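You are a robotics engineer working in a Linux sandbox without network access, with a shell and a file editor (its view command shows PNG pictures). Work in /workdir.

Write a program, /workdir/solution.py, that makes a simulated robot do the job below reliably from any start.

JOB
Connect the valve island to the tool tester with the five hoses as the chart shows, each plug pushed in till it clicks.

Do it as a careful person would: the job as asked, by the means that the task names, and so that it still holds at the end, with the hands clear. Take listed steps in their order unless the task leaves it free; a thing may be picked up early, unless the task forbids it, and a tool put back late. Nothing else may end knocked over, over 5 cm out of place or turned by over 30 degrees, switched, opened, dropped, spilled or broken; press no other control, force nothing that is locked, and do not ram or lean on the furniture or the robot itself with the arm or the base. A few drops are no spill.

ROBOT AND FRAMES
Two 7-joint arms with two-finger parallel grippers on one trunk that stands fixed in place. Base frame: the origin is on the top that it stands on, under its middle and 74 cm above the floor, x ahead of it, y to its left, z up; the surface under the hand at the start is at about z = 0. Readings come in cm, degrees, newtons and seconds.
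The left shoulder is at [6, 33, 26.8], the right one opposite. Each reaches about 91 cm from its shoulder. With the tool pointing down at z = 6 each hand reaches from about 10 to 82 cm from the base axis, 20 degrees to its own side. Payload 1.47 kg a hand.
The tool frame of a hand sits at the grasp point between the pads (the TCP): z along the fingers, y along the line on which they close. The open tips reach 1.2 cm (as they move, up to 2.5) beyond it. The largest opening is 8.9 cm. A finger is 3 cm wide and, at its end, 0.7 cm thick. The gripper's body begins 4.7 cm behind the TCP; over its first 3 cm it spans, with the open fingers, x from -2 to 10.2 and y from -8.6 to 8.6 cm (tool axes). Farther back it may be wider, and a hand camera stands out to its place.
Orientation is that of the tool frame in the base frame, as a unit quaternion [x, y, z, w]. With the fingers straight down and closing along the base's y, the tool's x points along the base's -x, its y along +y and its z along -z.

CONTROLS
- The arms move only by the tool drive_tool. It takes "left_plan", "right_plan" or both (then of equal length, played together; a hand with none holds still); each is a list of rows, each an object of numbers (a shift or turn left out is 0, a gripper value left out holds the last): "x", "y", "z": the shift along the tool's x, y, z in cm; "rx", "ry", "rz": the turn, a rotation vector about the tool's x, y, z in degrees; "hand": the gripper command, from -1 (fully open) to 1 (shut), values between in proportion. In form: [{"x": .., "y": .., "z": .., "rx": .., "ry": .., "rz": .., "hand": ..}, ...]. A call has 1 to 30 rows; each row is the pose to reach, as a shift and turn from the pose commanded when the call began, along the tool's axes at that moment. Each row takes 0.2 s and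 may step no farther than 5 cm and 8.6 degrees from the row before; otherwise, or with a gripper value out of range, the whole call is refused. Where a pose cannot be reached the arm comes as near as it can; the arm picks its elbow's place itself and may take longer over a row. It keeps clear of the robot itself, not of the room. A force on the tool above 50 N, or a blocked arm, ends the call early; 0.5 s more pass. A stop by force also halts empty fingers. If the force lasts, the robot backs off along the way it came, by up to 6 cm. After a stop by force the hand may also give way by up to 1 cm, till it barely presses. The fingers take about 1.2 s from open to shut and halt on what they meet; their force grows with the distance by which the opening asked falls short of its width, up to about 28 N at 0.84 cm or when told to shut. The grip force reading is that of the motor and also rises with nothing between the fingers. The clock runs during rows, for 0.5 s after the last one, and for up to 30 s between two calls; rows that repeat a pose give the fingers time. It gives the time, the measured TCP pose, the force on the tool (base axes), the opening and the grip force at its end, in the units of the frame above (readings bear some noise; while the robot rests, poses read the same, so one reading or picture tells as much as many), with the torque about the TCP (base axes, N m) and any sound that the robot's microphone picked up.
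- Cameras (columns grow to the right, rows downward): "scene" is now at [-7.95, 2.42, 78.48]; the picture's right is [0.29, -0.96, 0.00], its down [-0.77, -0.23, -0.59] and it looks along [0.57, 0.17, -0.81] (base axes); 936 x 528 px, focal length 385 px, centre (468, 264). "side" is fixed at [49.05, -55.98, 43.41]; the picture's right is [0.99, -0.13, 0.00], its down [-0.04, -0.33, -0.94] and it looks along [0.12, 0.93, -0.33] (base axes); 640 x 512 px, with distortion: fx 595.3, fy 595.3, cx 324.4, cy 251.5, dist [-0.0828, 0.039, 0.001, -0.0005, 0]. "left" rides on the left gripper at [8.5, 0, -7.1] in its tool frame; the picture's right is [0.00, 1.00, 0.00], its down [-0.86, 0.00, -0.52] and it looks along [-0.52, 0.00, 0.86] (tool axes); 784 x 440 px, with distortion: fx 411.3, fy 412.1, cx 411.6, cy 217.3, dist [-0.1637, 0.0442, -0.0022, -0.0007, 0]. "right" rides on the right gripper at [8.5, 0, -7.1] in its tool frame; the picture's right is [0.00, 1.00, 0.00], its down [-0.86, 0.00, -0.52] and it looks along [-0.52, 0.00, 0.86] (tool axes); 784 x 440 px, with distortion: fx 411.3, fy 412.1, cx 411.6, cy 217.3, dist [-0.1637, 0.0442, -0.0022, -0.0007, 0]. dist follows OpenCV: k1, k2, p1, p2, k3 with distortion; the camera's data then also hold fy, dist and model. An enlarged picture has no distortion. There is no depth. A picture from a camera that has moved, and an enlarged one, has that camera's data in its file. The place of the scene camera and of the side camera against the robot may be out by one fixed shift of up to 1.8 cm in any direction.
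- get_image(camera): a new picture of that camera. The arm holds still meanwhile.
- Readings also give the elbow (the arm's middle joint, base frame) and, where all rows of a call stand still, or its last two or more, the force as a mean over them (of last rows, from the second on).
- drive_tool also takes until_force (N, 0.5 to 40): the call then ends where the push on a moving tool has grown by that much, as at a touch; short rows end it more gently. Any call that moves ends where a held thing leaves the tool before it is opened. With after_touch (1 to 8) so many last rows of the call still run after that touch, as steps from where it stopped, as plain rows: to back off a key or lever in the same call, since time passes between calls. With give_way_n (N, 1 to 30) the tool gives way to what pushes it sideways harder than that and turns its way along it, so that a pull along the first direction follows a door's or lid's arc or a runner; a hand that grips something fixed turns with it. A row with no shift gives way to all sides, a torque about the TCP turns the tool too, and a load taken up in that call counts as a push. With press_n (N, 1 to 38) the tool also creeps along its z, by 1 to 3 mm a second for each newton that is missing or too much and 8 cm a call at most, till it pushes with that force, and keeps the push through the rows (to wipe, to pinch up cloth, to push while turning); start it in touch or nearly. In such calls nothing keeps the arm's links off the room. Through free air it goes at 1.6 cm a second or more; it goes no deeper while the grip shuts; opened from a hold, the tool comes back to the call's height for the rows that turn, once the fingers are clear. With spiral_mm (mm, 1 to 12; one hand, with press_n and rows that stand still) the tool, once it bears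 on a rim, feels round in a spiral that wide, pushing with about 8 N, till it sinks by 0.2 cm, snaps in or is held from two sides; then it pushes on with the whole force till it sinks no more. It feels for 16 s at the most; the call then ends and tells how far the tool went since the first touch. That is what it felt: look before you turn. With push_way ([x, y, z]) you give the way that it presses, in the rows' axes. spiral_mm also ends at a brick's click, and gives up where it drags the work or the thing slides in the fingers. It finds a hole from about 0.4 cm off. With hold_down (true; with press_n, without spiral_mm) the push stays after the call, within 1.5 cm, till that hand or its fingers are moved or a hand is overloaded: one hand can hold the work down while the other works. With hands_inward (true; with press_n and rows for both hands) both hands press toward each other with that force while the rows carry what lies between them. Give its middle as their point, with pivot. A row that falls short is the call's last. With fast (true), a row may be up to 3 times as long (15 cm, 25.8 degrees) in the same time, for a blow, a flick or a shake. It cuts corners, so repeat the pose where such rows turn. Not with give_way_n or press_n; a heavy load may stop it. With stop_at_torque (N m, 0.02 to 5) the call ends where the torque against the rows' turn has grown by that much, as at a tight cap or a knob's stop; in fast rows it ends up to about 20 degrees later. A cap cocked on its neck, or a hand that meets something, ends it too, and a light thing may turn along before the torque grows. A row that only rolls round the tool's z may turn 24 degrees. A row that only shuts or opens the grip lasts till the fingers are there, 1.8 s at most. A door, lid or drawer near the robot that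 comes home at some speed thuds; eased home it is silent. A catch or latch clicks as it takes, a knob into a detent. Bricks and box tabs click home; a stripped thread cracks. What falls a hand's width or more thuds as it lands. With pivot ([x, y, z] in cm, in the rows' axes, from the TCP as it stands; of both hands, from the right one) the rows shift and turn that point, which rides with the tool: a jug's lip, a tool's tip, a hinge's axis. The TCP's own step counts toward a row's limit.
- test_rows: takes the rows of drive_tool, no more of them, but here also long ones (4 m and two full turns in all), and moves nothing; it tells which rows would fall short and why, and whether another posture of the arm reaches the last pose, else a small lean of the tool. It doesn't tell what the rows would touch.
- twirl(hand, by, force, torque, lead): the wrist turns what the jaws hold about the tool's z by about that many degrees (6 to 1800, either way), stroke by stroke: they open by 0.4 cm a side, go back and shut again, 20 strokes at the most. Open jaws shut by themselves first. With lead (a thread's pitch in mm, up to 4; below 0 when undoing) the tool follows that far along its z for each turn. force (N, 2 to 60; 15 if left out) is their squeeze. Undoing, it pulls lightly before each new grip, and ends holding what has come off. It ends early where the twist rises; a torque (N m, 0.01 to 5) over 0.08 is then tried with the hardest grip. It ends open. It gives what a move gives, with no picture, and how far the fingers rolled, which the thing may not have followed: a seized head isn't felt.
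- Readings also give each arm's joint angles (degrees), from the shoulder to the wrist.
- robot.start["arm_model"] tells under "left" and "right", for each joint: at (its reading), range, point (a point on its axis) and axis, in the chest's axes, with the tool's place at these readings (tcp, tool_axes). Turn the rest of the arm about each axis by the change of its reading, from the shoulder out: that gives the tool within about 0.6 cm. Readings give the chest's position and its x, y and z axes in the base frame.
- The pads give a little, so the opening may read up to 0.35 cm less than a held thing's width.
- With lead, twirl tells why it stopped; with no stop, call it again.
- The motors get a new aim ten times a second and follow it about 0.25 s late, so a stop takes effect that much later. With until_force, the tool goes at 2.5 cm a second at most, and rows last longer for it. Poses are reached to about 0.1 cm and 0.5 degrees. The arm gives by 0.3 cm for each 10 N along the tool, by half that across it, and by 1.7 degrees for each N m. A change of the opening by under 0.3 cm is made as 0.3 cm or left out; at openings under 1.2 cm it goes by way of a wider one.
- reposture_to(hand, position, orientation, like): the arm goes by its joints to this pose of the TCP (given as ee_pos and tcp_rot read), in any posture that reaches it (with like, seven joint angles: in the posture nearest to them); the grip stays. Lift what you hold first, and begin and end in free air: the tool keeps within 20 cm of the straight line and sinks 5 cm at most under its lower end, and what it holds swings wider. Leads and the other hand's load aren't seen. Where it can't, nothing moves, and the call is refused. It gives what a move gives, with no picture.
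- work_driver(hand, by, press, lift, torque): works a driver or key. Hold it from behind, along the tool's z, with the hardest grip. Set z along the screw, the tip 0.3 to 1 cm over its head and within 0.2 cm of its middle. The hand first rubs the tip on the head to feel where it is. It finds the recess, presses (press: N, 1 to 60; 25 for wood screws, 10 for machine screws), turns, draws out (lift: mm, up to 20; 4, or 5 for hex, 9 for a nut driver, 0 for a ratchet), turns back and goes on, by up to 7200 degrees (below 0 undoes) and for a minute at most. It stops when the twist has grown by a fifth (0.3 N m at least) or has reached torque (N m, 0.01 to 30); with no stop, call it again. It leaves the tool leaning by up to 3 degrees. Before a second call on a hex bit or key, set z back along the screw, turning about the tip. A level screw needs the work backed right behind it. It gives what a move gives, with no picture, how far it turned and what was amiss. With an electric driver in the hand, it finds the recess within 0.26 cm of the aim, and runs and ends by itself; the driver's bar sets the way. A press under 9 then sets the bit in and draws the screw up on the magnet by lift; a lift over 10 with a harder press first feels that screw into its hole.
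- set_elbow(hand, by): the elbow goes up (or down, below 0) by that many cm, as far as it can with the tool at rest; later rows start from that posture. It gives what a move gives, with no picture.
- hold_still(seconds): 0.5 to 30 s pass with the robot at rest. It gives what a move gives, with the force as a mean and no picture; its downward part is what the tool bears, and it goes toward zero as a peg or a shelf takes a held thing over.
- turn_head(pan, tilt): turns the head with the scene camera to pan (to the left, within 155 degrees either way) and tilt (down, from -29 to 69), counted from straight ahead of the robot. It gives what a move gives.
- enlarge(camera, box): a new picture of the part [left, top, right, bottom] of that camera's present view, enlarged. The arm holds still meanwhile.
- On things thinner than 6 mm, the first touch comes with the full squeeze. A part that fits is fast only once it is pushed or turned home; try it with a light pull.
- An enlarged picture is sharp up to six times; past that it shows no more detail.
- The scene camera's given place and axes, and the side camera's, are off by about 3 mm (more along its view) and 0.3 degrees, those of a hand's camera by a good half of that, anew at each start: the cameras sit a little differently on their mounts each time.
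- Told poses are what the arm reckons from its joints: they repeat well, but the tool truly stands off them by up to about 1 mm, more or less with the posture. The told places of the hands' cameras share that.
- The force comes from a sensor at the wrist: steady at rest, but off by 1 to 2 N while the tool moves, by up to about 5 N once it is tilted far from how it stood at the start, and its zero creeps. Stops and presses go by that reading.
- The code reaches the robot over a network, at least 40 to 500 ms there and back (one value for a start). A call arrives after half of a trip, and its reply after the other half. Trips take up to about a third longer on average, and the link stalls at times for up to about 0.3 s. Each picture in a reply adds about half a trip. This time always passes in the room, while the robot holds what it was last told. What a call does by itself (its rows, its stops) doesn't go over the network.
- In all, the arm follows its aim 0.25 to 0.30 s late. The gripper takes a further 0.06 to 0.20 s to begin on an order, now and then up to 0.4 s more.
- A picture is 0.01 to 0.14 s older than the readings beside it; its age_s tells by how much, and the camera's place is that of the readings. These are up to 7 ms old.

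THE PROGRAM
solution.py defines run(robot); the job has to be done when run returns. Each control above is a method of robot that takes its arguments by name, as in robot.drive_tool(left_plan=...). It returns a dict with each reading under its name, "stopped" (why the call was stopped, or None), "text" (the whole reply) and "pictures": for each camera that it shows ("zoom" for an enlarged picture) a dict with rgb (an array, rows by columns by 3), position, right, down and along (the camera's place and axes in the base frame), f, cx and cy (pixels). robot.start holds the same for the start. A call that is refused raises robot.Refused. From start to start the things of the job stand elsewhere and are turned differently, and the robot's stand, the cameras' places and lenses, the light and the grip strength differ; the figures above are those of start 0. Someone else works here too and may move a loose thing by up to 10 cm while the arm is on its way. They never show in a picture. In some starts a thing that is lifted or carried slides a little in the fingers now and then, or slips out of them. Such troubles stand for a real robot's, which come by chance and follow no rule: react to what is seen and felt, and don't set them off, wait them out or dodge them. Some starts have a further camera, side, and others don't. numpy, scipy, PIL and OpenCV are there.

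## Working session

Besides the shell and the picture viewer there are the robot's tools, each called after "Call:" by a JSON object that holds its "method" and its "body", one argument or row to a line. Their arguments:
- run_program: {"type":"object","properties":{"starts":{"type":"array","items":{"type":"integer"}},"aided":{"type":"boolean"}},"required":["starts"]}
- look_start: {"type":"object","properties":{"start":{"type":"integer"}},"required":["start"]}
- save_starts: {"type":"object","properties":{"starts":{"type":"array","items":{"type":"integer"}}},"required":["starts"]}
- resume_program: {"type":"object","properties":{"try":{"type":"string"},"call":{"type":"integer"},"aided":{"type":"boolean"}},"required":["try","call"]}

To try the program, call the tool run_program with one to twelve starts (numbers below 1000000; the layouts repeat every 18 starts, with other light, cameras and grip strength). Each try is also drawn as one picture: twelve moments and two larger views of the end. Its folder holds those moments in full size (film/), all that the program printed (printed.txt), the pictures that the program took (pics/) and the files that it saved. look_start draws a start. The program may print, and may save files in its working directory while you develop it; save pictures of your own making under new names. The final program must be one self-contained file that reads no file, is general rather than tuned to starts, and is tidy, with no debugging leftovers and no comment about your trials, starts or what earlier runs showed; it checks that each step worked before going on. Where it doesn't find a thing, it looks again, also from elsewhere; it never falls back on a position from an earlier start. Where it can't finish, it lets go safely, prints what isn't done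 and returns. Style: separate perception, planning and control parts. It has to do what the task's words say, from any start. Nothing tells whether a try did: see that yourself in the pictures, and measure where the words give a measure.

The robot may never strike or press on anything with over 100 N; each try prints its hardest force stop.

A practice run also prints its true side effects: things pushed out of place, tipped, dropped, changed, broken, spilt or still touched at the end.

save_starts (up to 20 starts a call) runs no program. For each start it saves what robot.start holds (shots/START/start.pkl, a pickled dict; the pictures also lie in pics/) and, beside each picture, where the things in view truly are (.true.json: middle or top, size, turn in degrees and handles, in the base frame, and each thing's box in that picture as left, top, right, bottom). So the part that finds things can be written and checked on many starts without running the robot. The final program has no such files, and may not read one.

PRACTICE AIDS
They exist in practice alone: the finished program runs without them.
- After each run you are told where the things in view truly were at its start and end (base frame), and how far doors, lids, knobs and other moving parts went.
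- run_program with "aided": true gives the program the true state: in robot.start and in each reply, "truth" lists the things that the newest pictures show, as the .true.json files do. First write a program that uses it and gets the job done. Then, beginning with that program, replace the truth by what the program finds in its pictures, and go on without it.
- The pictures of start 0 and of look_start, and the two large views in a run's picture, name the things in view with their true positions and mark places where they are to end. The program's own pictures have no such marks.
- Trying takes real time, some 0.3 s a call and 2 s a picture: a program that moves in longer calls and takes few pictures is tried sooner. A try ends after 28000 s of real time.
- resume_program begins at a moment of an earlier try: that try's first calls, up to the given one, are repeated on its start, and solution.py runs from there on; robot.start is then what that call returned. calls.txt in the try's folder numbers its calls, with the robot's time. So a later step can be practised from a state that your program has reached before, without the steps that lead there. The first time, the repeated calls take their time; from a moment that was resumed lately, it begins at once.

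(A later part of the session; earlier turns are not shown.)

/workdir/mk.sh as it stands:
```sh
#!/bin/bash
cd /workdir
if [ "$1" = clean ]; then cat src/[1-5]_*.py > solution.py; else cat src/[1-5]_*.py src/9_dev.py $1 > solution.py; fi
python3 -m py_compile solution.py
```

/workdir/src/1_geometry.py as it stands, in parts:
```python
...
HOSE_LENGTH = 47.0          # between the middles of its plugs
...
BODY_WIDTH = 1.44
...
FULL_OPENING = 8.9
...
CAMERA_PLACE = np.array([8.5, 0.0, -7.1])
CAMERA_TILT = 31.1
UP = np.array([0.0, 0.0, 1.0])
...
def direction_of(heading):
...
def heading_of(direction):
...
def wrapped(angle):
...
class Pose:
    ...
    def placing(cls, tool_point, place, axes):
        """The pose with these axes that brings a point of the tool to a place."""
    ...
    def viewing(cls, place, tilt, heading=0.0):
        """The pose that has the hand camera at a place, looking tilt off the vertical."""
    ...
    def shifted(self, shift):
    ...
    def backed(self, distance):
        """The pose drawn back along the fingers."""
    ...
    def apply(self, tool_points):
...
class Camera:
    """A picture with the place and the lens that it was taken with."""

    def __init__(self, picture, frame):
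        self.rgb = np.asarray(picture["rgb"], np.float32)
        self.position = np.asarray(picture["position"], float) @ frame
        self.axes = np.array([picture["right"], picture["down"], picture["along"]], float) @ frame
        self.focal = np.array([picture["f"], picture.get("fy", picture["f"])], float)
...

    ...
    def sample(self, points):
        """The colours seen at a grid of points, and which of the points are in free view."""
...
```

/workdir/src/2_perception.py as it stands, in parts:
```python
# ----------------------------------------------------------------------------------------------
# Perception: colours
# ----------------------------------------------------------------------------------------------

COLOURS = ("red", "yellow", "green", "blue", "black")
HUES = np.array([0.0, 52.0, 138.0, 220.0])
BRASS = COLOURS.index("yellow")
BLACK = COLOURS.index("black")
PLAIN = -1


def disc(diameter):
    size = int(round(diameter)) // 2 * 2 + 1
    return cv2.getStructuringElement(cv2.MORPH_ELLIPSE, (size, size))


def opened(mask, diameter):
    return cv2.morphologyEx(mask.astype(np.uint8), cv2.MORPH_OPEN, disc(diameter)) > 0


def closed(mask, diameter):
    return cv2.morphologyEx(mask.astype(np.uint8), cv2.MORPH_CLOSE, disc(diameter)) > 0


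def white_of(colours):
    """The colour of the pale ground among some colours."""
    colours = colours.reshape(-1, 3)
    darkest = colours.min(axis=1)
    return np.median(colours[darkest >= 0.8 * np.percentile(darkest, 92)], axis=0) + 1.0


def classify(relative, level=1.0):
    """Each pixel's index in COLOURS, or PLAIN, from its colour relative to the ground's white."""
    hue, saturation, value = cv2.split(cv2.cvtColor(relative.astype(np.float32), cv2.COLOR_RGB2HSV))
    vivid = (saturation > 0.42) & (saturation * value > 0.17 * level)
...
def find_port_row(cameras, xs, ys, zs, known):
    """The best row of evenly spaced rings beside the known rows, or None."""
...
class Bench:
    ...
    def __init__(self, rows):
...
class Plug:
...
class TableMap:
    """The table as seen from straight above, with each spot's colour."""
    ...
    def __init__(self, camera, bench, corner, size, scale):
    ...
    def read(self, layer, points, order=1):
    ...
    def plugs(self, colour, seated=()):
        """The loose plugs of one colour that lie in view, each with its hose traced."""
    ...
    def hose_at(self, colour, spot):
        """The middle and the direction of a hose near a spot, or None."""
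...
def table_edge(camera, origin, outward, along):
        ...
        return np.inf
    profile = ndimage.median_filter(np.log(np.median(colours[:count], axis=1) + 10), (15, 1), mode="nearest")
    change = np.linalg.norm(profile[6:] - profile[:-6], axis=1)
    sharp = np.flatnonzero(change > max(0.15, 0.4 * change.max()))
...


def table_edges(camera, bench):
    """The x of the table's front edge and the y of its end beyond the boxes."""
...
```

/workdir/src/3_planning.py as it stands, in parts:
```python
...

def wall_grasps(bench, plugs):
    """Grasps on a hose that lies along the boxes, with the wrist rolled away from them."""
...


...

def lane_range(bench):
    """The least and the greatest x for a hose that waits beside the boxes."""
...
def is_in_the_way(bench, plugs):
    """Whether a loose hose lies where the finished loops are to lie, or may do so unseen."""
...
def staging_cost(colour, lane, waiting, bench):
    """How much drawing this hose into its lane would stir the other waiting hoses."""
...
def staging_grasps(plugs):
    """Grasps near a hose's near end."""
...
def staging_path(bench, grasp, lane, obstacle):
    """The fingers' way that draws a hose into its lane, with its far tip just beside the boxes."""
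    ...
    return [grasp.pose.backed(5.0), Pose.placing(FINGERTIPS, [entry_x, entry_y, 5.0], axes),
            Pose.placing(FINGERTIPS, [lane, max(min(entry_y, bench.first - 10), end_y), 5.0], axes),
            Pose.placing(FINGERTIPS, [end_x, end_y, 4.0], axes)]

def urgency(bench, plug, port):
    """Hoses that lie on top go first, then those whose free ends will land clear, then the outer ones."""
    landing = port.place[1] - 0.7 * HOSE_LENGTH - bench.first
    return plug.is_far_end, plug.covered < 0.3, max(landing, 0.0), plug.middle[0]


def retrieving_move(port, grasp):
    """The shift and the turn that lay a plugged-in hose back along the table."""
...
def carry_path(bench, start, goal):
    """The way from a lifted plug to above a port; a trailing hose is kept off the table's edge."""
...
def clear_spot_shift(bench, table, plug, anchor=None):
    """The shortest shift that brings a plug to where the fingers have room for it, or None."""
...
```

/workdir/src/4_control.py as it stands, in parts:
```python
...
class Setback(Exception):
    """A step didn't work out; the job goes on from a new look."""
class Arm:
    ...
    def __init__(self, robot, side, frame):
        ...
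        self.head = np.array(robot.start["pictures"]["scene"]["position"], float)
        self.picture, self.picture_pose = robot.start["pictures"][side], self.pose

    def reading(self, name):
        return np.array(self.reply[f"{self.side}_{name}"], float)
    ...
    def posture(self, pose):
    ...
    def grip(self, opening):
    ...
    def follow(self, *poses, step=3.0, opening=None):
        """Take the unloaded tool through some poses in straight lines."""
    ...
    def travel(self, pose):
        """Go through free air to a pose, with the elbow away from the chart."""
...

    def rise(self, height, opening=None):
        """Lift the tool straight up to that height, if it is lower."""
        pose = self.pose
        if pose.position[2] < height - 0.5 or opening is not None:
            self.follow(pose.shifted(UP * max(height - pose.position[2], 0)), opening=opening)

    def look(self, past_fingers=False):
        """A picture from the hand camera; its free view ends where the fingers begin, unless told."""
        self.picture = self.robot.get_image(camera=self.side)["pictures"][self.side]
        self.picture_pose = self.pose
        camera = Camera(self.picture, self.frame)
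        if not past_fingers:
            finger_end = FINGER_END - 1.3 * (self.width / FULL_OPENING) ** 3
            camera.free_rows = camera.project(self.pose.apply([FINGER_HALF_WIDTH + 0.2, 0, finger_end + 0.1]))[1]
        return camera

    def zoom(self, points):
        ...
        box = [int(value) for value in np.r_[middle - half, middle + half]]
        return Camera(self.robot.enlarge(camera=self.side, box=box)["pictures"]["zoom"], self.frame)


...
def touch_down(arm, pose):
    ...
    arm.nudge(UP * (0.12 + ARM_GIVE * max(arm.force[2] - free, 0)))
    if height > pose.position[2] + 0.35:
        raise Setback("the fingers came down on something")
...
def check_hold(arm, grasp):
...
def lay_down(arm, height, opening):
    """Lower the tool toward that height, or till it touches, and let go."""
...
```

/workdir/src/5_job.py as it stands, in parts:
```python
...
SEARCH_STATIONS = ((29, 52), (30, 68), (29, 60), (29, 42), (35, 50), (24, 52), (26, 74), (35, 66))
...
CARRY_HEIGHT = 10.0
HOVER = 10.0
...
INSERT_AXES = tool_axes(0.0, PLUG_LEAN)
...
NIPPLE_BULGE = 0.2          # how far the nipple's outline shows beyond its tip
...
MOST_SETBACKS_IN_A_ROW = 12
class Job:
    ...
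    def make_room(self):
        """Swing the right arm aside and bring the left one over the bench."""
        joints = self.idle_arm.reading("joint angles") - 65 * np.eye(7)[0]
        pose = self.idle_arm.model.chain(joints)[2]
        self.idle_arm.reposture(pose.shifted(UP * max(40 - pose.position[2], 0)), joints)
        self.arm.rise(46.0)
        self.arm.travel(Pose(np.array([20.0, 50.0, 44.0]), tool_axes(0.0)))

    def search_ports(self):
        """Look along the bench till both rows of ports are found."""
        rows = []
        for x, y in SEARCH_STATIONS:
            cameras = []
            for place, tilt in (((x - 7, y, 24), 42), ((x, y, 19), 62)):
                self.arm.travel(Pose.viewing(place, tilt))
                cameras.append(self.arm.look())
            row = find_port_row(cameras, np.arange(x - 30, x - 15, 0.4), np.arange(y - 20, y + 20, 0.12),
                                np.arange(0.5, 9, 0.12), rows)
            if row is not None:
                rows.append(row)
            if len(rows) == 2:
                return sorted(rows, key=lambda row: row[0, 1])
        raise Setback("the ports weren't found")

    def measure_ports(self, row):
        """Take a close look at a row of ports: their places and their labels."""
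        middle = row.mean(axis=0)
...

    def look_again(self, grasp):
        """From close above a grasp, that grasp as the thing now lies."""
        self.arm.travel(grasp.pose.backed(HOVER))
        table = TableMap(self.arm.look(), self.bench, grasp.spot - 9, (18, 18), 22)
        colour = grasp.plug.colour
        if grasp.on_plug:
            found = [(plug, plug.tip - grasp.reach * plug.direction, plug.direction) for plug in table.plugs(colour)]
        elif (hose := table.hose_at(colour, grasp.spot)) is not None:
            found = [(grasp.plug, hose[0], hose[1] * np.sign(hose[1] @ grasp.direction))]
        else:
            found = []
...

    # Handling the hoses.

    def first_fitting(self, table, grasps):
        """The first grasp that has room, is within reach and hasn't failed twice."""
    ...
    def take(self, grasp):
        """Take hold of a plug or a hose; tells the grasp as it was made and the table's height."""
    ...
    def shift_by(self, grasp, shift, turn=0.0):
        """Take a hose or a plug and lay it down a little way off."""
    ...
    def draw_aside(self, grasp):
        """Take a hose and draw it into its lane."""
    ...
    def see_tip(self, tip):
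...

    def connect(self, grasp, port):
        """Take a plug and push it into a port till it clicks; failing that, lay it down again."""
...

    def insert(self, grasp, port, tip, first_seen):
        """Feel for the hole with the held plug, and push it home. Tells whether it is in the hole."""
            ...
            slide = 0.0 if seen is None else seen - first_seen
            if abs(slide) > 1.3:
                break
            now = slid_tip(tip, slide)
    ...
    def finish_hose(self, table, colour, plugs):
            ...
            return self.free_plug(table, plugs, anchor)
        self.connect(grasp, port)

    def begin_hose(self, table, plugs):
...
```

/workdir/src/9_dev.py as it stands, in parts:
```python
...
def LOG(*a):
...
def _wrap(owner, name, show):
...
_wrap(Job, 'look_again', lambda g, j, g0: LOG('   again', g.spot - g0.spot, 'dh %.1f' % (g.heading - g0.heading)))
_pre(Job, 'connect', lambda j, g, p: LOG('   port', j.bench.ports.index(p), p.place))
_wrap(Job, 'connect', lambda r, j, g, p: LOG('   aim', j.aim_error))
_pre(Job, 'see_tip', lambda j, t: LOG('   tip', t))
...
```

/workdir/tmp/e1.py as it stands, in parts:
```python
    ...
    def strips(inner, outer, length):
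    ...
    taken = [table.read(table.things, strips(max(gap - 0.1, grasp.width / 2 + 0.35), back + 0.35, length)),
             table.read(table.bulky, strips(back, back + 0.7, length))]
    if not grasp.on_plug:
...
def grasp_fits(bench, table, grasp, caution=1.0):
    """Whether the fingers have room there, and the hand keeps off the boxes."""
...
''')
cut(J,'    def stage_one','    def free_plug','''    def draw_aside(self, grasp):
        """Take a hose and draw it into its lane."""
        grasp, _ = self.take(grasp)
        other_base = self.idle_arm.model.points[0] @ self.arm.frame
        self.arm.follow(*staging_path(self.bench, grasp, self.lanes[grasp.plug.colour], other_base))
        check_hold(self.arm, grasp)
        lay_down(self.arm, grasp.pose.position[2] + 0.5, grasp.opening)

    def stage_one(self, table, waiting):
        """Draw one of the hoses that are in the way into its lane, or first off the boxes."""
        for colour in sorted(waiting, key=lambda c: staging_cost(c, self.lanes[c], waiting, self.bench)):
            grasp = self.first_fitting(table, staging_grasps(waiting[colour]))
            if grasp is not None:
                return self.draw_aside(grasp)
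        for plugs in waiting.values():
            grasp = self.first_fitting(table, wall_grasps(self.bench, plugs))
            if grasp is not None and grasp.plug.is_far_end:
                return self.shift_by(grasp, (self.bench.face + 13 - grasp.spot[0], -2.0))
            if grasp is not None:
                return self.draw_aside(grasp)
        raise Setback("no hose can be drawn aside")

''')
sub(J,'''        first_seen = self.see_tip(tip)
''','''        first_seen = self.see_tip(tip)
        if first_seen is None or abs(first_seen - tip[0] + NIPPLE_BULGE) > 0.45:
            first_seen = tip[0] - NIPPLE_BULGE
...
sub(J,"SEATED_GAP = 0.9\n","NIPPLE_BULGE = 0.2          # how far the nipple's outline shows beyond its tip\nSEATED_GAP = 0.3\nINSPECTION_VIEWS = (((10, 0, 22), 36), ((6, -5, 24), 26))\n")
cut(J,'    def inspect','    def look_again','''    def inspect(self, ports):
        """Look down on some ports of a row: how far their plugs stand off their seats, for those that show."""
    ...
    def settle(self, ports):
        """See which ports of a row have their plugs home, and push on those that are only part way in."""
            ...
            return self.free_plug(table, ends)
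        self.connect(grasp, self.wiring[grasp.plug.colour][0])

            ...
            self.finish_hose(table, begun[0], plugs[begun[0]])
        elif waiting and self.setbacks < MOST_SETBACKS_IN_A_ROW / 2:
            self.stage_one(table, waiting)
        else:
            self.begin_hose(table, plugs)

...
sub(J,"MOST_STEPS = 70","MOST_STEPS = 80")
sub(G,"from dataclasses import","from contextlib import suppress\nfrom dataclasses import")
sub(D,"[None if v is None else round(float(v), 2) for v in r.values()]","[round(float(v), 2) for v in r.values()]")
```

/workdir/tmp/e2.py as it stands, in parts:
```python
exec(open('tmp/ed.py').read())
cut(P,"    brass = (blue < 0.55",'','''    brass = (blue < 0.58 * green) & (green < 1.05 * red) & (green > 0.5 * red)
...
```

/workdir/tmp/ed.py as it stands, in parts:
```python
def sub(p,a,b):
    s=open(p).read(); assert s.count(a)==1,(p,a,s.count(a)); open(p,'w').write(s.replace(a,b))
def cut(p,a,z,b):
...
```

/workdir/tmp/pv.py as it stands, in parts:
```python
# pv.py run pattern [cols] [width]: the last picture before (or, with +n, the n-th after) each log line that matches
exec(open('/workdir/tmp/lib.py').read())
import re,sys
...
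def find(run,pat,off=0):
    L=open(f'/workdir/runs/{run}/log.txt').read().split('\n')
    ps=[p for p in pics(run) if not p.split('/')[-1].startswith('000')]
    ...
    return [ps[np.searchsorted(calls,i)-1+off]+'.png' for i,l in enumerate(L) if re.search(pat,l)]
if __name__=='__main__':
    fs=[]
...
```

View /workdir/tmp/s.jpg

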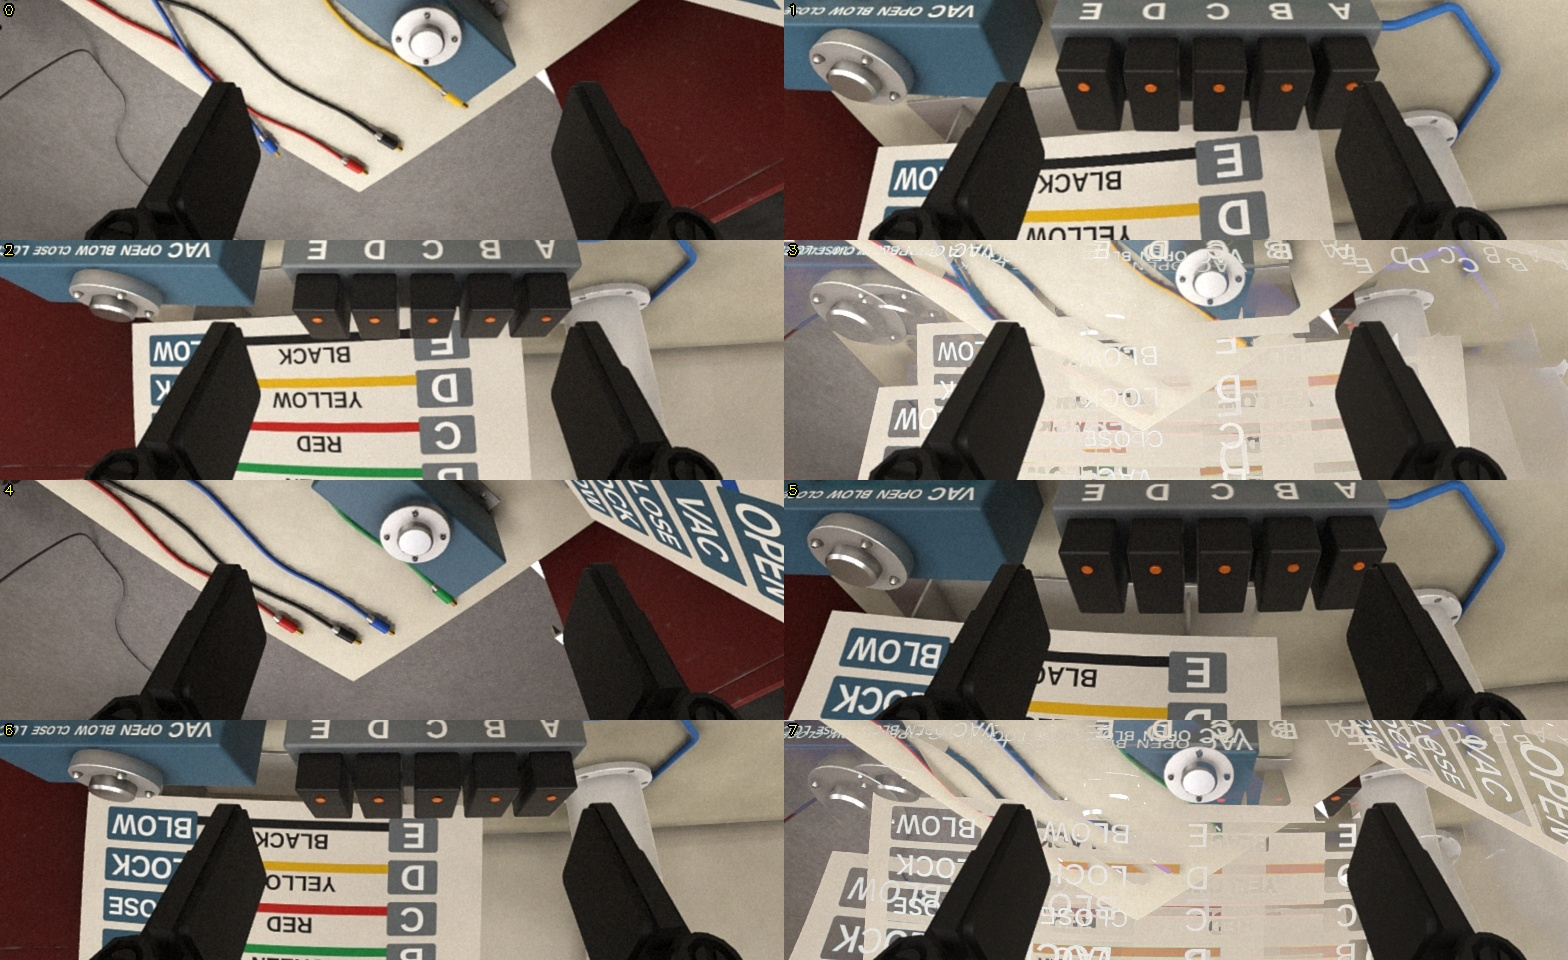

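```bash
cd /workdir && cat > tmp/t7.py <<'EOF'
exec(open('tmp/lib.py').read())
import re,sys
def outline(X=1.5,Y=4.44,Z=1.2,T=0.7):
    edges=[((X,Y+0.15,Z),(X,Y+T-0.25,Z),(0,0,1)),((X-0.3,Y,Z),(-X+0.4,Y,Z),(0,0,1)),((-X,Y,Z-0.4),(-X,Y,Z-2.0),(-1,0,0)),((X,Y+T,Z-0.3),(X,Y+T,Z-1.2),(0,1,0))]
    P=np.vstack([np.linspace(a,b,8) for a,b,n in edges]);N=np.repeat([n for a,b,n in edges],8,axis=0)
    return np.vstack([P,P*(1,-1,1)]),np.vstack([N,N*(1,-1,1)])
def fit(c,hand,P,N):
    shift=np.zeros(3)
    for reach,probe in ((0.6,0.14),(0.12,0.06)):
        s=np.linspace(-reach,reach,13);S=shift+np.stack(np.meshgrid(s,s,s),-1).reshape(-1,1,3)
        o,i=(c.sample(hand.apply(P+side*probe*N-S))[0].mean(-1) for side in (1,-1))
        sc=(o-i).mean(1);shift=S[sc.argmax(),0]
    return shift,sc.max()
def load(run):
    ps=pics(run,'left')[:5];c=cam(ps[1],frame=np.eye(3));c.rgb=np.max([cam(p).rgb for p in ps],axis=0)
    t=np.radians(CAMERA_TILT);A=np.array([[0,1,0],[-np.cos(t),0,-np.sin(t)],[-np.sin(t),0,np.cos(t)]])
    R=c.axes.T@A
    return c,Pose(c.position-R@CAMERA_PLACE,R)
if __name__=='__main__':
  R=[]
  for d in sorted(glob.glob('runs/01[2-5]_*')):
    run=d[5:]
    if len(pics(run,'left'))<6: continue
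    c,hand=load(run);s,sc=fit(c,hand,*outline());R.append(s)
    L=open(d+'/log.txt').read()
    m=re.findall(r'r3.5 h(-?\d+) .*?\n(?:.*\n){0,6}?   again \[(.*?)\]',L)
    a={1:[],-1:[]}
    for h,v in m: a[int(np.sign(int(h)))].append([float(x) for x in v.split()])
    dd=(np.median(a[1],0)-np.median(a[-1],0))/2 if a[1] and a[-1] else None
    aim=re.findall(r'aim (\[.*\])',L);f=re.findall(r'fine (\[.*\])',L)
    print(run,s,round(sc),'ag',dd,aim[-1:] ,np.array([float(x) for x in f[-1].strip('[]').split()])[:3] if f else '')
  print(np.mean(R,0),np.std(R,0))
EOF
python3 tmp/t7.py
```

```text
012_start0 [-0.2  -0.06  0.26] 143 ag None [] [ 6.78 43.18  4.16]
012_start4 [-0.26  0.    0.32] 122 ag None [] [ 7.   43.38  4.24]
013_start0 [-0.2  -0.06  0.26] 145 ag None [] [ 6.85 43.23  4.23]
013_start4 [-0.26  0.    0.32] 122 ag [0. 0.] [] [ 6.97 43.39  4.23]
014_start0 [-0.2  -0.06  0.26] 144 ag [ 0.04 -0.09] ['[-0.21  0.04  0.  ]'] [ 6.85 43.24  4.22]
014_start16 [-0.22 -0.02  0.38] 151 ag [ 0.01 -0.12] ['[-0.29  0.   -0.12]'] [ 6.88 48.29  4.37]
014_start4 [-0.26  0.    0.32] 121 ag [-0.01 -0.08] ['[-0.11 -0.04  0.09]'] [ 6.87 43.32  4.14]
014_start8 [0.12 0.04 0.12] 131 ag [-0.03 -0.41] ['[-0.17 -0.06 -0.18]'] [ 6.52 43.42  4.36]
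015_start1 [-0.06  0.18  0.1 ] 125 ag [-0.24 -0.13] ['[-0.14 -0.27 -0.05]'] [ 6.78 43.64  4.23]
015_start11 [-0.42  0.02  0.42] 120 ag [-0.01  0.07] ['[-0.44  0.   -0.16]'] [ 7.3  43.31  4.35]
015_start13 [ 0.08 -0.06  0.04] 133 ag [ 0.04 -0.3 ] ['[0.02 0.01 0.05]'] [ 6.54 43.32  4.16]
015_start18 [-0.14 -0.04  0.22] 135 ag [ 0.02 -0.1 ] ['[-0.28 -0.01 -0.12]'] [ 6.96 43.32  4.3 ]
015_start2 [-0.12 -0.02  0.12] 145 ag None [] [ 6.66 38.29  4.11]
015_start26 [ 0.12 -0.02 -0.12] 163 ag None [] [ 6.43 43.19  4.06]
015_start3 [-0.2  -0.08  0.32] 127 ag [ 0.07 -0.09] ['[-0.28  0.07 -0.03]'] [ 6.88 43.21  4.28]
015_start5 [0.04 0.14 0.04] 102 ag [-0.15 -0.19] ['[ 0.03 -0.13  0.07]'] [ 6.49 43.44  4.17]
[-0.14 -0.    0.21] [0.15 0.07 0.14]
```

```bash
cd /workdir && for d in runs/01[45]_*; do echo -n "${d:5}: "; grep 'touch_down' $d/log.txt | grep 'stopped in' | sed -E 's/.* p \[ *[-0-9.]+ +[-0-9.]+ +([-0-9.]+) *\].* w ([0-9.]+).*/\1/' | sort -n | tr '\n' ' '; echo; done | cut -c1-150; python3 - <<'EOF'
exec(open('tmp/t7.py').read().split("if __name__")[0])
D=[load(d[5:]) for d in sorted(glob.glob('runs/01[45]_*'))]
for k in (dict(Y=4.5),dict(Y=4.53),dict(Y=4.5,T=0.8),dict(Y=4.44,T=0.9),dict(Y=4.44,T=0.8,Z=1.15)):
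    R=[fit(c,h,*outline(**k)) for c,h in D];print(k,np.mean([r[0] for r in R],0),np.std([r[0] for r in R],0),np.mean([r[1] for r in R]))
EOF
```

```text
014_start0: 2.53 2.54 2.55 2.55 2.56 2.56 2.56 2.7 2.72 2.72 2.72 2.72 2.74 2.74 2.74 
014_start16: 2.51 2.51 2.52 2.52 2.52 2.53 2.53 2.53 2.55 2.67 2.68 2.69 2.69 2.69 2.7 2.7 2.71 2.71 2.71 2.72 
014_start4: 2.51 2.51 2.52 2.52 2.53 2.53 2.68 2.68 2.69 2.7 2.7 2.7 2.7 2.7 2.7 2.74 
014_start8: 2.53 2.55 2.55 2.55 2.55 2.56 2.57 2.71 2.72 2.72 2.72 2.73 2.73 2.73 2.74 2.74 2.74 
015_start1: 2.53 2.53 2.54 2.55 2.55 2.56 2.57 2.71 2.71 2.72 2.72 2.72 2.72 2.73 2.73 2.74 2.74 2.74 2.77 2.88 2.92 4.09 4.14 
015_start11: 2.5 2.51 2.52 2.53 2.53 2.53 2.54 2.69 2.69 2.69 2.7 2.7 2.7 2.7 2.71 2.71 2.72 
015_start13: 2.53 2.53 2.54 2.55 2.56 2.57 2.58 2.71 2.72 2.72 2.72 2.72 2.72 2.72 2.73 2.73 2.75 
015_start18: 2.55 2.55 2.55 2.56 2.56 2.56 2.56 2.56 2.57 2.71 2.73 2.74 2.74 2.74 2.74 2.74 2.75 2.75 2.75 
015_start2: 2.52 2.53 2.54 
015_start26: 2.53 2.54 2.54 2.54 
015_start3: 2.53 2.53 2.54 2.54 2.54 2.54 2.54 2.55 2.55 2.55 2.55 2.7 2.7 2.7 2.7 2.71 2.71 2.72 2.72 2.72 2.73 2.96 
015_start5: 2.53 2.53 2.54 2.55 2.55 2.57 2.66 2.7 2.71 2.71 2.71 2.72 2.72 2.73 2.74 2.74 2.74 2.74 
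{'Y': 4.5} [-0.    0.01  0.06] [0.16 0.08 0.15] 124.8263
{'Y': 4.53} [0.05 0.01 0.01] [0.17 0.08 0.16] 118.19272
{'Y': 4.5, 'T': 0.8} [0.04 0.01 0.04] [0.16 0.08 0.15] 140.02808
{'Y': 4.44, 'T': 0.9} [-0.08  0.01  0.17] [0.17 0.08 0.15] 97.86083
{'Y': 4.44, 'T': 0.8, 'Z': 1.15} [-0.05  0.01  0.1 ] [0.16 0.08 0.15] 129.04082
```

```bash
cd /workdir && python3 - <<'EOF'
exec(open('tmp/t7.py').read().split("if __name__")[0])
D=[load(d[5:]) for d in sorted(glob.glob('runs/01[45]_*'))]
for k in (dict(Y=4.49,T=0.8,Z=1.16),dict(Y=4.49,T=0.78,Z=1.16,X=1.53),dict(Y=4.49,T=0.78,Z=1.16,X=1.47),dict(Y=4.5,T=0.77,Z=1.15)):
    R=[fit(c,h,*outline(**k)) for c,h in D];print(k,np.mean([r[0] for r in R],0),np.std([r[0] for r in R],0),np.mean([r[1] for r in R]))
EOF
```

```text
{'Y': 4.49, 'T': 0.8, 'Z': 1.16} [0.03 0.01 0.02] [0.16 0.08 0.16] 138.70798
{'Y': 4.49, 'T': 0.78, 'Z': 1.16, 'X': 1.53} [0.04 0.01 0.03] [0.16 0.08 0.15] 129.03828
{'Y': 4.49, 'T': 0.78, 'Z': 1.16, 'X': 1.47} [0.01 0.01 0.01] [0.17 0.08 0.16] 141.99532
{'Y': 4.5, 'T': 0.77, 'Z': 1.15} [ 0.03  0.01 -0.  ] [0.17 0.08 0.16] 143.35356
```

```bash
cd /workdir && cat > tmp/e3.py <<'EOF'
exec(open('tmp/ed.py').read())
sub(P,'''# ----------------------------------------------------------------------------------------------
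# Perception: the ports and their labels
''','''# ----------------------------------------------------------------------------------------------
# Perception: the camera's mount
# ----------------------------------------------------------------------------------------------

# The outline of a wide open finger as the hand camera sees it: each edge's ends and its outward way.
FINGER_OUTLINE = (((1.47, 4.65, 1.15), (1.47, 5.03, 1.15), (0, 0, 1)),
                  ((1.17, 4.5, 1.15), (-1.07, 4.5, 1.15), (0, 0, 1)),
                  ((-1.47, 4.5, 0.75), (-1.47, 4.5, -0.85), (-1, 0, 0)),
                  ((1.47, 5.28, 0.85), (1.47, 5.28, -0.05), (0, 1, 0)))


def mount_error(cameras, hand):
    """How far the hand camera sits off its told place, in tool axes, from where the open fingers show.

    The fingers are what stays dark in all the pictures; hand is the pose for the last of them.
    """
    camera = copy(cameras[-1])
    camera.rgb = np.max([other.rgb for other in cameras], axis=0)
    points = np.vstack([np.linspace(start, end, 8) for start, end, _ in FINGER_OUTLINE])
    outward = np.repeat([way for _, _, way in FINGER_OUTLINE], 8, axis=0)
    points, outward = (np.vstack([part, part * (1, -1, 1)]) for part in (points, outward))
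    error = np.zeros(3)
    for reach, depth in ((0.72, 0.14), (0.12, 0.06)):
        steps = np.linspace(-reach, reach, 15)
        errors = error + np.stack(np.meshgrid(steps, steps, steps), axis=-1).reshape(-1, 1, 3)
        outside, inside = (camera.sample(hand.apply(points + side * outward - errors))[0] for side in (depth, -depth))
        contrast = (outside - inside).mean(axis=(1, 2))
        error = errors[contrast.argmax(), 0]
    return error if contrast.max() > 40 else np.zeros(3)


# ----------------------------------------------------------------------------------------------
# Perception: the ports and their labels
''')
sub(G,"from dataclasses import","from copy import copy\nfrom dataclasses import")
sub(G,'''    def __init__(self, picture, frame):
''','''    def __init__(self, picture, frame, shift=0.0):
''')
sub(G,'''np.asarray(picture["position"], float) @ frame
''','''np.asarray(picture["position"], float) @ frame + shift
''')
sub(C,'''        self.picture, self.picture_pose = robot.start["pictures"][side], self.pose
''','''        self.picture, self.picture_pose = robot.start["pictures"][side], self.pose
        self.mount_error = np.zeros(3)
''')
sub(C,'''        camera = Camera(self.picture, self.frame)
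        if not past''','''        camera = Camera(self.picture, self.frame, self.pose.axes @ self.mount_error)
        if not past''')
sub(C,'''        return Camera(self.robot.enlarge(camera=self.side, box=box)["pictures"]["zoom"], self.frame)
''','''        picture = self.robot.enlarge(camera=self.side, box=box)["pictures"]["zoom"]
        return Camera(picture, self.frame, self.pose.axes @ self.mount_error)
''')
cut(C,'    def rise(','    def look(','''    def rise(self, height, opening=None):
        """Lift the tool straight up to that height, if it is lower; a cramped arm changes its posture."""
        pose = self.pose
        if pose.position[2] < height - 0.5 or opening is not None:
            goal = pose.shifted(UP * max(height - pose.position[2], 0))
            try:
                self.follow(goal, opening=opening)
            except Setback:
                self.travel(goal.shifted(5 * UP))

    def raise_elbow(self):
        with suppress(self.robot.Refused):
            self.reply = self.robot.set_elbow(hand=self.side, by=12.0)

''')
sub(C,"pose.position[2] + 0.35:","pose.position[2] + 0.25:")
sub(P,'''    profile = ndimage.median_filter(np.log(np.median(colours[:count], axis=1) + 10), (15, 1), mode="nearest")
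''','''    profile = np.log(np.median(colours[:count], axis=1) + 10)
    profile = ndimage.grey_closing(ndimage.median_filter(profile, (3, 1)), (25, 1), mode="nearest")
''')
sub(J,'''        joints = self.idle_arm.reading("joint angles") - 65 * np.eye(7)[0]
''','''        joints = self.idle_arm.model.home - 65 * np.eye(7)[0]
''')
sub(J,"self.arm.rise(46.0)","self.arm.rise(46.0, opening=FULL_OPENING)")
cut(J,'    def search_ports','    def measure_ports','''    def search_ports(self):
        """Look along the bench till both rows of ports are found; the same pictures set the camera true."""
        arm, rows, cameras = self.arm, [], []
        arm.mount_error = np.zeros(3)
        for x, y in SEARCH_STATIONS:
            for place, tilt in (((x - 7, y, 24), 42), ((x, y, 19), 62)):
                arm.travel(Pose.viewing(place, tilt))
                cameras.append(arm.look())
            row = find_port_row(cameras[-2:], np.arange(x - 30, x - 15, 0.4), np.arange(y - 20, y + 20, 0.12),
                                np.arange(0.5, 9, 0.12), rows)
            if row is not None:
                rows.append(row)
            if len(rows) == 2:
                arm.mount_error = mount_error(cameras, arm.pose)
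                return sorted(rows, key=lambda row: row[0, 1])
        raise Setback("the ports weren't found")

''')
cut(J,'    def look_again','    # Handling the hoses.','''    def look_again(self, grasp):
        """From close above a grasp, that grasp as the thing now lies."""
        self.arm.travel(grasp.pose.backed(HOVER))
        table = TableMap(self.arm.look(), self.bench, grasp.spot - 9, (18, 18), 22)
        for new in grasps_near(table, grasp):
            if grasp_fits(self.bench, table, new, caution=0.0):
                return new
        raise Setback(f"the {COLOURS[grasp.plug.colour]} hose doesn't lie as it did")

''')
sub(L,'''def wall_grasps(''','''def grasps_near(table, grasp):
    """Grasps that are nearly the same as one that was planned from an older look."""
    def moved(spot, direction, **changes):
        turn = wrapped(heading_of(direction) - heading_of(grasp.direction))
        return replace(grasp, spot=spot, direction=direction, heading=grasp.heading + turn, **changes)

    colour, found = grasp.plug.colour, []
    if grasp.on_plug:
        found = [moved(plug.tip - grasp.reach * plug.direction, plug.direction, plug=plug)
                 for plug in table.plugs(colour)]
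    for offset in () if grasp.on_plug else (0.0, 1.2, -1.2, 2.4, -2.4):
        hose = table.hose_at(colour, grasp.spot - offset * grasp.direction)
        if hose is not None and grasp.reach + offset > 6.5:
            found.append(moved(hose[0], hose[1] * np.sign(hose[1] @ grasp.direction), reach=grasp.reach + offset))
    return [new for new in found
            if np.linalg.norm(new.spot - grasp.spot) < 3.0 and abs(new.heading - grasp.heading) < 25]


def wall_grasps(''')
sub(L,"strips(back, back + 0.7, length))]","strips(back, back + 0.7 + 0.04 * abs(grasp.roll), length))]")
sub(L,"max(min(entry_y, bench.first - 10), end_y)","max(min(entry_y, ELBOW_UP_Y), end_y)")
sub(L,'''def lane_range(''','''ELBOW_UP_Y = 15.0           # nearer than this the elbow has to be up, to pass the pole of the robot's head


def lane_range(''')
cut(J,'    def draw_aside','    def free_plug','''    def draw_aside(self, grasp):
        """Take a hose and draw it into its lane."""
        grasp, _ = self.take(grasp)
        other_base = self.idle_arm.model.points[0] @ self.arm.frame
        *lead_in, end = staging_path(self.bench, grasp, self.lanes[grasp.plug.colour], other_base)
        self.arm.follow(*lead_in)
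        self.arm.raise_elbow()
        self.arm.follow(end)
        check_hold(self.arm, grasp)
        lay_down(self.arm, grasp.pose.position[2] + 0.5, grasp.opening)

    def stage_one(self, table, waiting):
        """Draw one of the hoses that are in the way into its lane, or first off the boxes; tells if it could."""
        order = sorted(waiting, key=lambda colour: staging_cost(colour, self.lanes[colour], waiting, self.bench))
        grasp = self.first_fitting(table, [grasp for colour in order for grasp in staging_grasps(waiting[colour])])
        if grasp is not None:
            self.draw_aside(grasp)
            return True
        grasp = self.first_fitting(table, [grasp for colour in order for grasp in wall_grasps(self.bench, waiting[colour])])
        if grasp is not None and grasp.plug.is_far_end:
            self.shift_by(grasp, (self.bench.face + 13 - grasp.spot[0], -2.0))
        elif grasp is not None:
            self.draw_aside(grasp)
        return grasp is not None

''')
sub(J,'''        elif waiting and self.setbacks < MOST_SETBACKS_IN_A_ROW / 2:
            self.stage_one(table, waiting)
        else:
''','''        elif self.setbacks > MOST_SETBACKS_IN_A_ROW / 2 or not self.stage_one(table, waiting):
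''')
cut(L,'def urgency','def retrieving_move','''def urgency(bench, plug, port):
    """A far end that is in the way goes first, then those on top, those whose tails land clear, the outer ones."""
    landing = port.place[1] - 0.7 * HOSE_LENGTH - bench.first
    return plug.is_far_end, is_in_the_way(bench, [plug]), plug.covered < 0.3, max(landing, 0.0), plug.middle[0]


''')
# putting a badly held plug aside
cut(J,'    def connect(','    def insert(','''    def connect(self, table, grasp, port, anchor=None):
        """Take a plug and push it into a port till it clicks; failing that, bring it over a clear spot."""
        arm = self.arm
        grasp, table_height = self.take(grasp)
        tip = (np.r_[grasp.plug.tip, table_height + BODY_WIDTH / 2] - arm.pose.position) @ arm.pose.axes * (1, 0, 1)
        first_seen = self.see_tip(tip)
        if first_seen is None or abs(first_seen - tip[0] + NIPPLE_BULGE) > 0.4:
            first_seen = tip[0] - NIPPLE_BULGE
        lifted = arm.pose.shifted(UP * (CARRY_HEIGHT - arm.pose.position[2]))
        path = [lifted] + carry_path(self.bench, lifted, Pose.placing(tip, port.place + (1.0, 0, 0), INSERT_AXES))
        arm.follow(lifted)
        for pose in path[1:]:
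            check_hold(arm, grasp)
            arm.travel(pose)
        if not self.insert(grasp, port, tip, first_seen):
            arm.follow(path[-1])
            arm.travel(path[-2])
            held = Plug(grasp.plug.colour, path[-2].position[:2], -direction_of(heading_of(path[-2].axes[:, 0])))
            shift = clear_spot_shift(self.bench, table, held, anchor)
            if shift is not None:
                arm.follow(path[-2].shifted([*shift, 0.0]))
            raise Setback("a plug didn't go in")
        arm.grip(2.3)
        self.connected.add(port)
        if port not in self.seated:
            self.settle([port])

''')
sub(J,"            if abs(slide) > 1.3:\n","            if abs(slide) > (0.5 if self.setbacks < 2 else 1.3):\n")
sub(J,"        self.connect(grasp, port)\n","        self.connect(table, grasp, port, anchor)\n")
sub(J,"self.connect(grasp, self.wiring","self.connect(table, grasp, self.wiring")
sub(D,"lambda j, g, p: LOG('   port'","lambda j, t, g, p, *a: LOG('   port'")
sub(D,"lambda r, j, g, p: LOG('   aim'","lambda r, j, *a: LOG('   aim'")
open(D,'a').write("_wrap(globals(), 'mount_error', lambda r, *a: LOG('## mount', r))\n")
EOF
python3 tmp/e3.py && ./mk.sh && python3 tmp/names.py; sed -i '1s/^import json/from copy import copy\nimport json/' tmp/lib.py; python3 - <<'EOF'
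exec(open('tmp/t_map.py').read().split("if __name__")[0])
for d in sorted(glob.glob('runs/01[2-5]_*')):
    fs=[p for p in pics(d[5:],'left') if json.load(open(p+'.json'))['position'][2]>47 and int(p[-9:-5].strip('/'))>20]
    if fs:
        c=cam(fs[0],250);print(np.round(table_edges(c,bench_at(c.position[1]-12)),1),end=' ')
EOF
```

```text
undefined set()
unused []
[ inf 91.7] [ inf 91.7] [ inf 91.8] [ inf 91.8] [ inf 91.9] [ inf 96.9] [ inf 91.9] [ inf 91.8] [ inf 92.1] [ inf 91.6] [ inf 91.6] [ inf 91.6] [ inf 86.7] [ inf 91.6] [ inf 91.8] [ inf 91.8] 
```

```bash
cd /workdir && python3 - <<'EOF'
exec(open('tmp/ed.py').read())
sub(P,'''    profile = np.log(np.median(colours[:count], axis=1) + 10)
    profile = ndimage.grey_closing(ndimage.median_filter(profile, (3, 1)), (25, 1), mode="nearest")
''','''    profile = ndimage.median_filter(np.log(np.median(colours[:count], axis=1) + 10), (3, 1), mode="nearest")
    profile = ndimage.grey_closing(np.pad(profile, ((0, 25), (0, 0)), "edge"), (25, 1))
''')
EOF
python3 - <<'EOF'
exec(open('tmp/t_map.py').read().split("if __name__")[0])
for d in sorted(glob.glob('runs/01[4-5]_*')):
    fs=[p for p in pics(d[5:],'left') if json.load(open(p+'.json'))['position'][2]>47 and int(p[-9:-5].strip('/'))>20]
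    if fs:
        c=cam(fs[0],250);print(d[5:],np.round(table_edges(c,bench_at(c.position[1]-12)),1),end=' ')
EOF
grep -h edges runs/014_start16/log.txt runs/015_start2/log.txt; ./mk.sh
```

```text
014_start0 [35.3 91.9] 014_start16 [35.1 96.9] 014_start4 [35.5 91.9] 014_start8 [34.9 91.8] 015_start1 [35.1 92.1] 015_start11 [35.5 91.6] 015_start13 [35.1 91.6] 015_start18 [35.5 91.6] 015_start2 [35.1 86.7] 015_start26 [34.9 91.6] 015_start3 [35.3 91.8] 015_start5 [34.9 91.8]    edges (np.float64(35.139241636703794), np.float64(96.82567698557015))
   edges (np.float64(35.156312619862085), np.float64(86.6476254418586))
```

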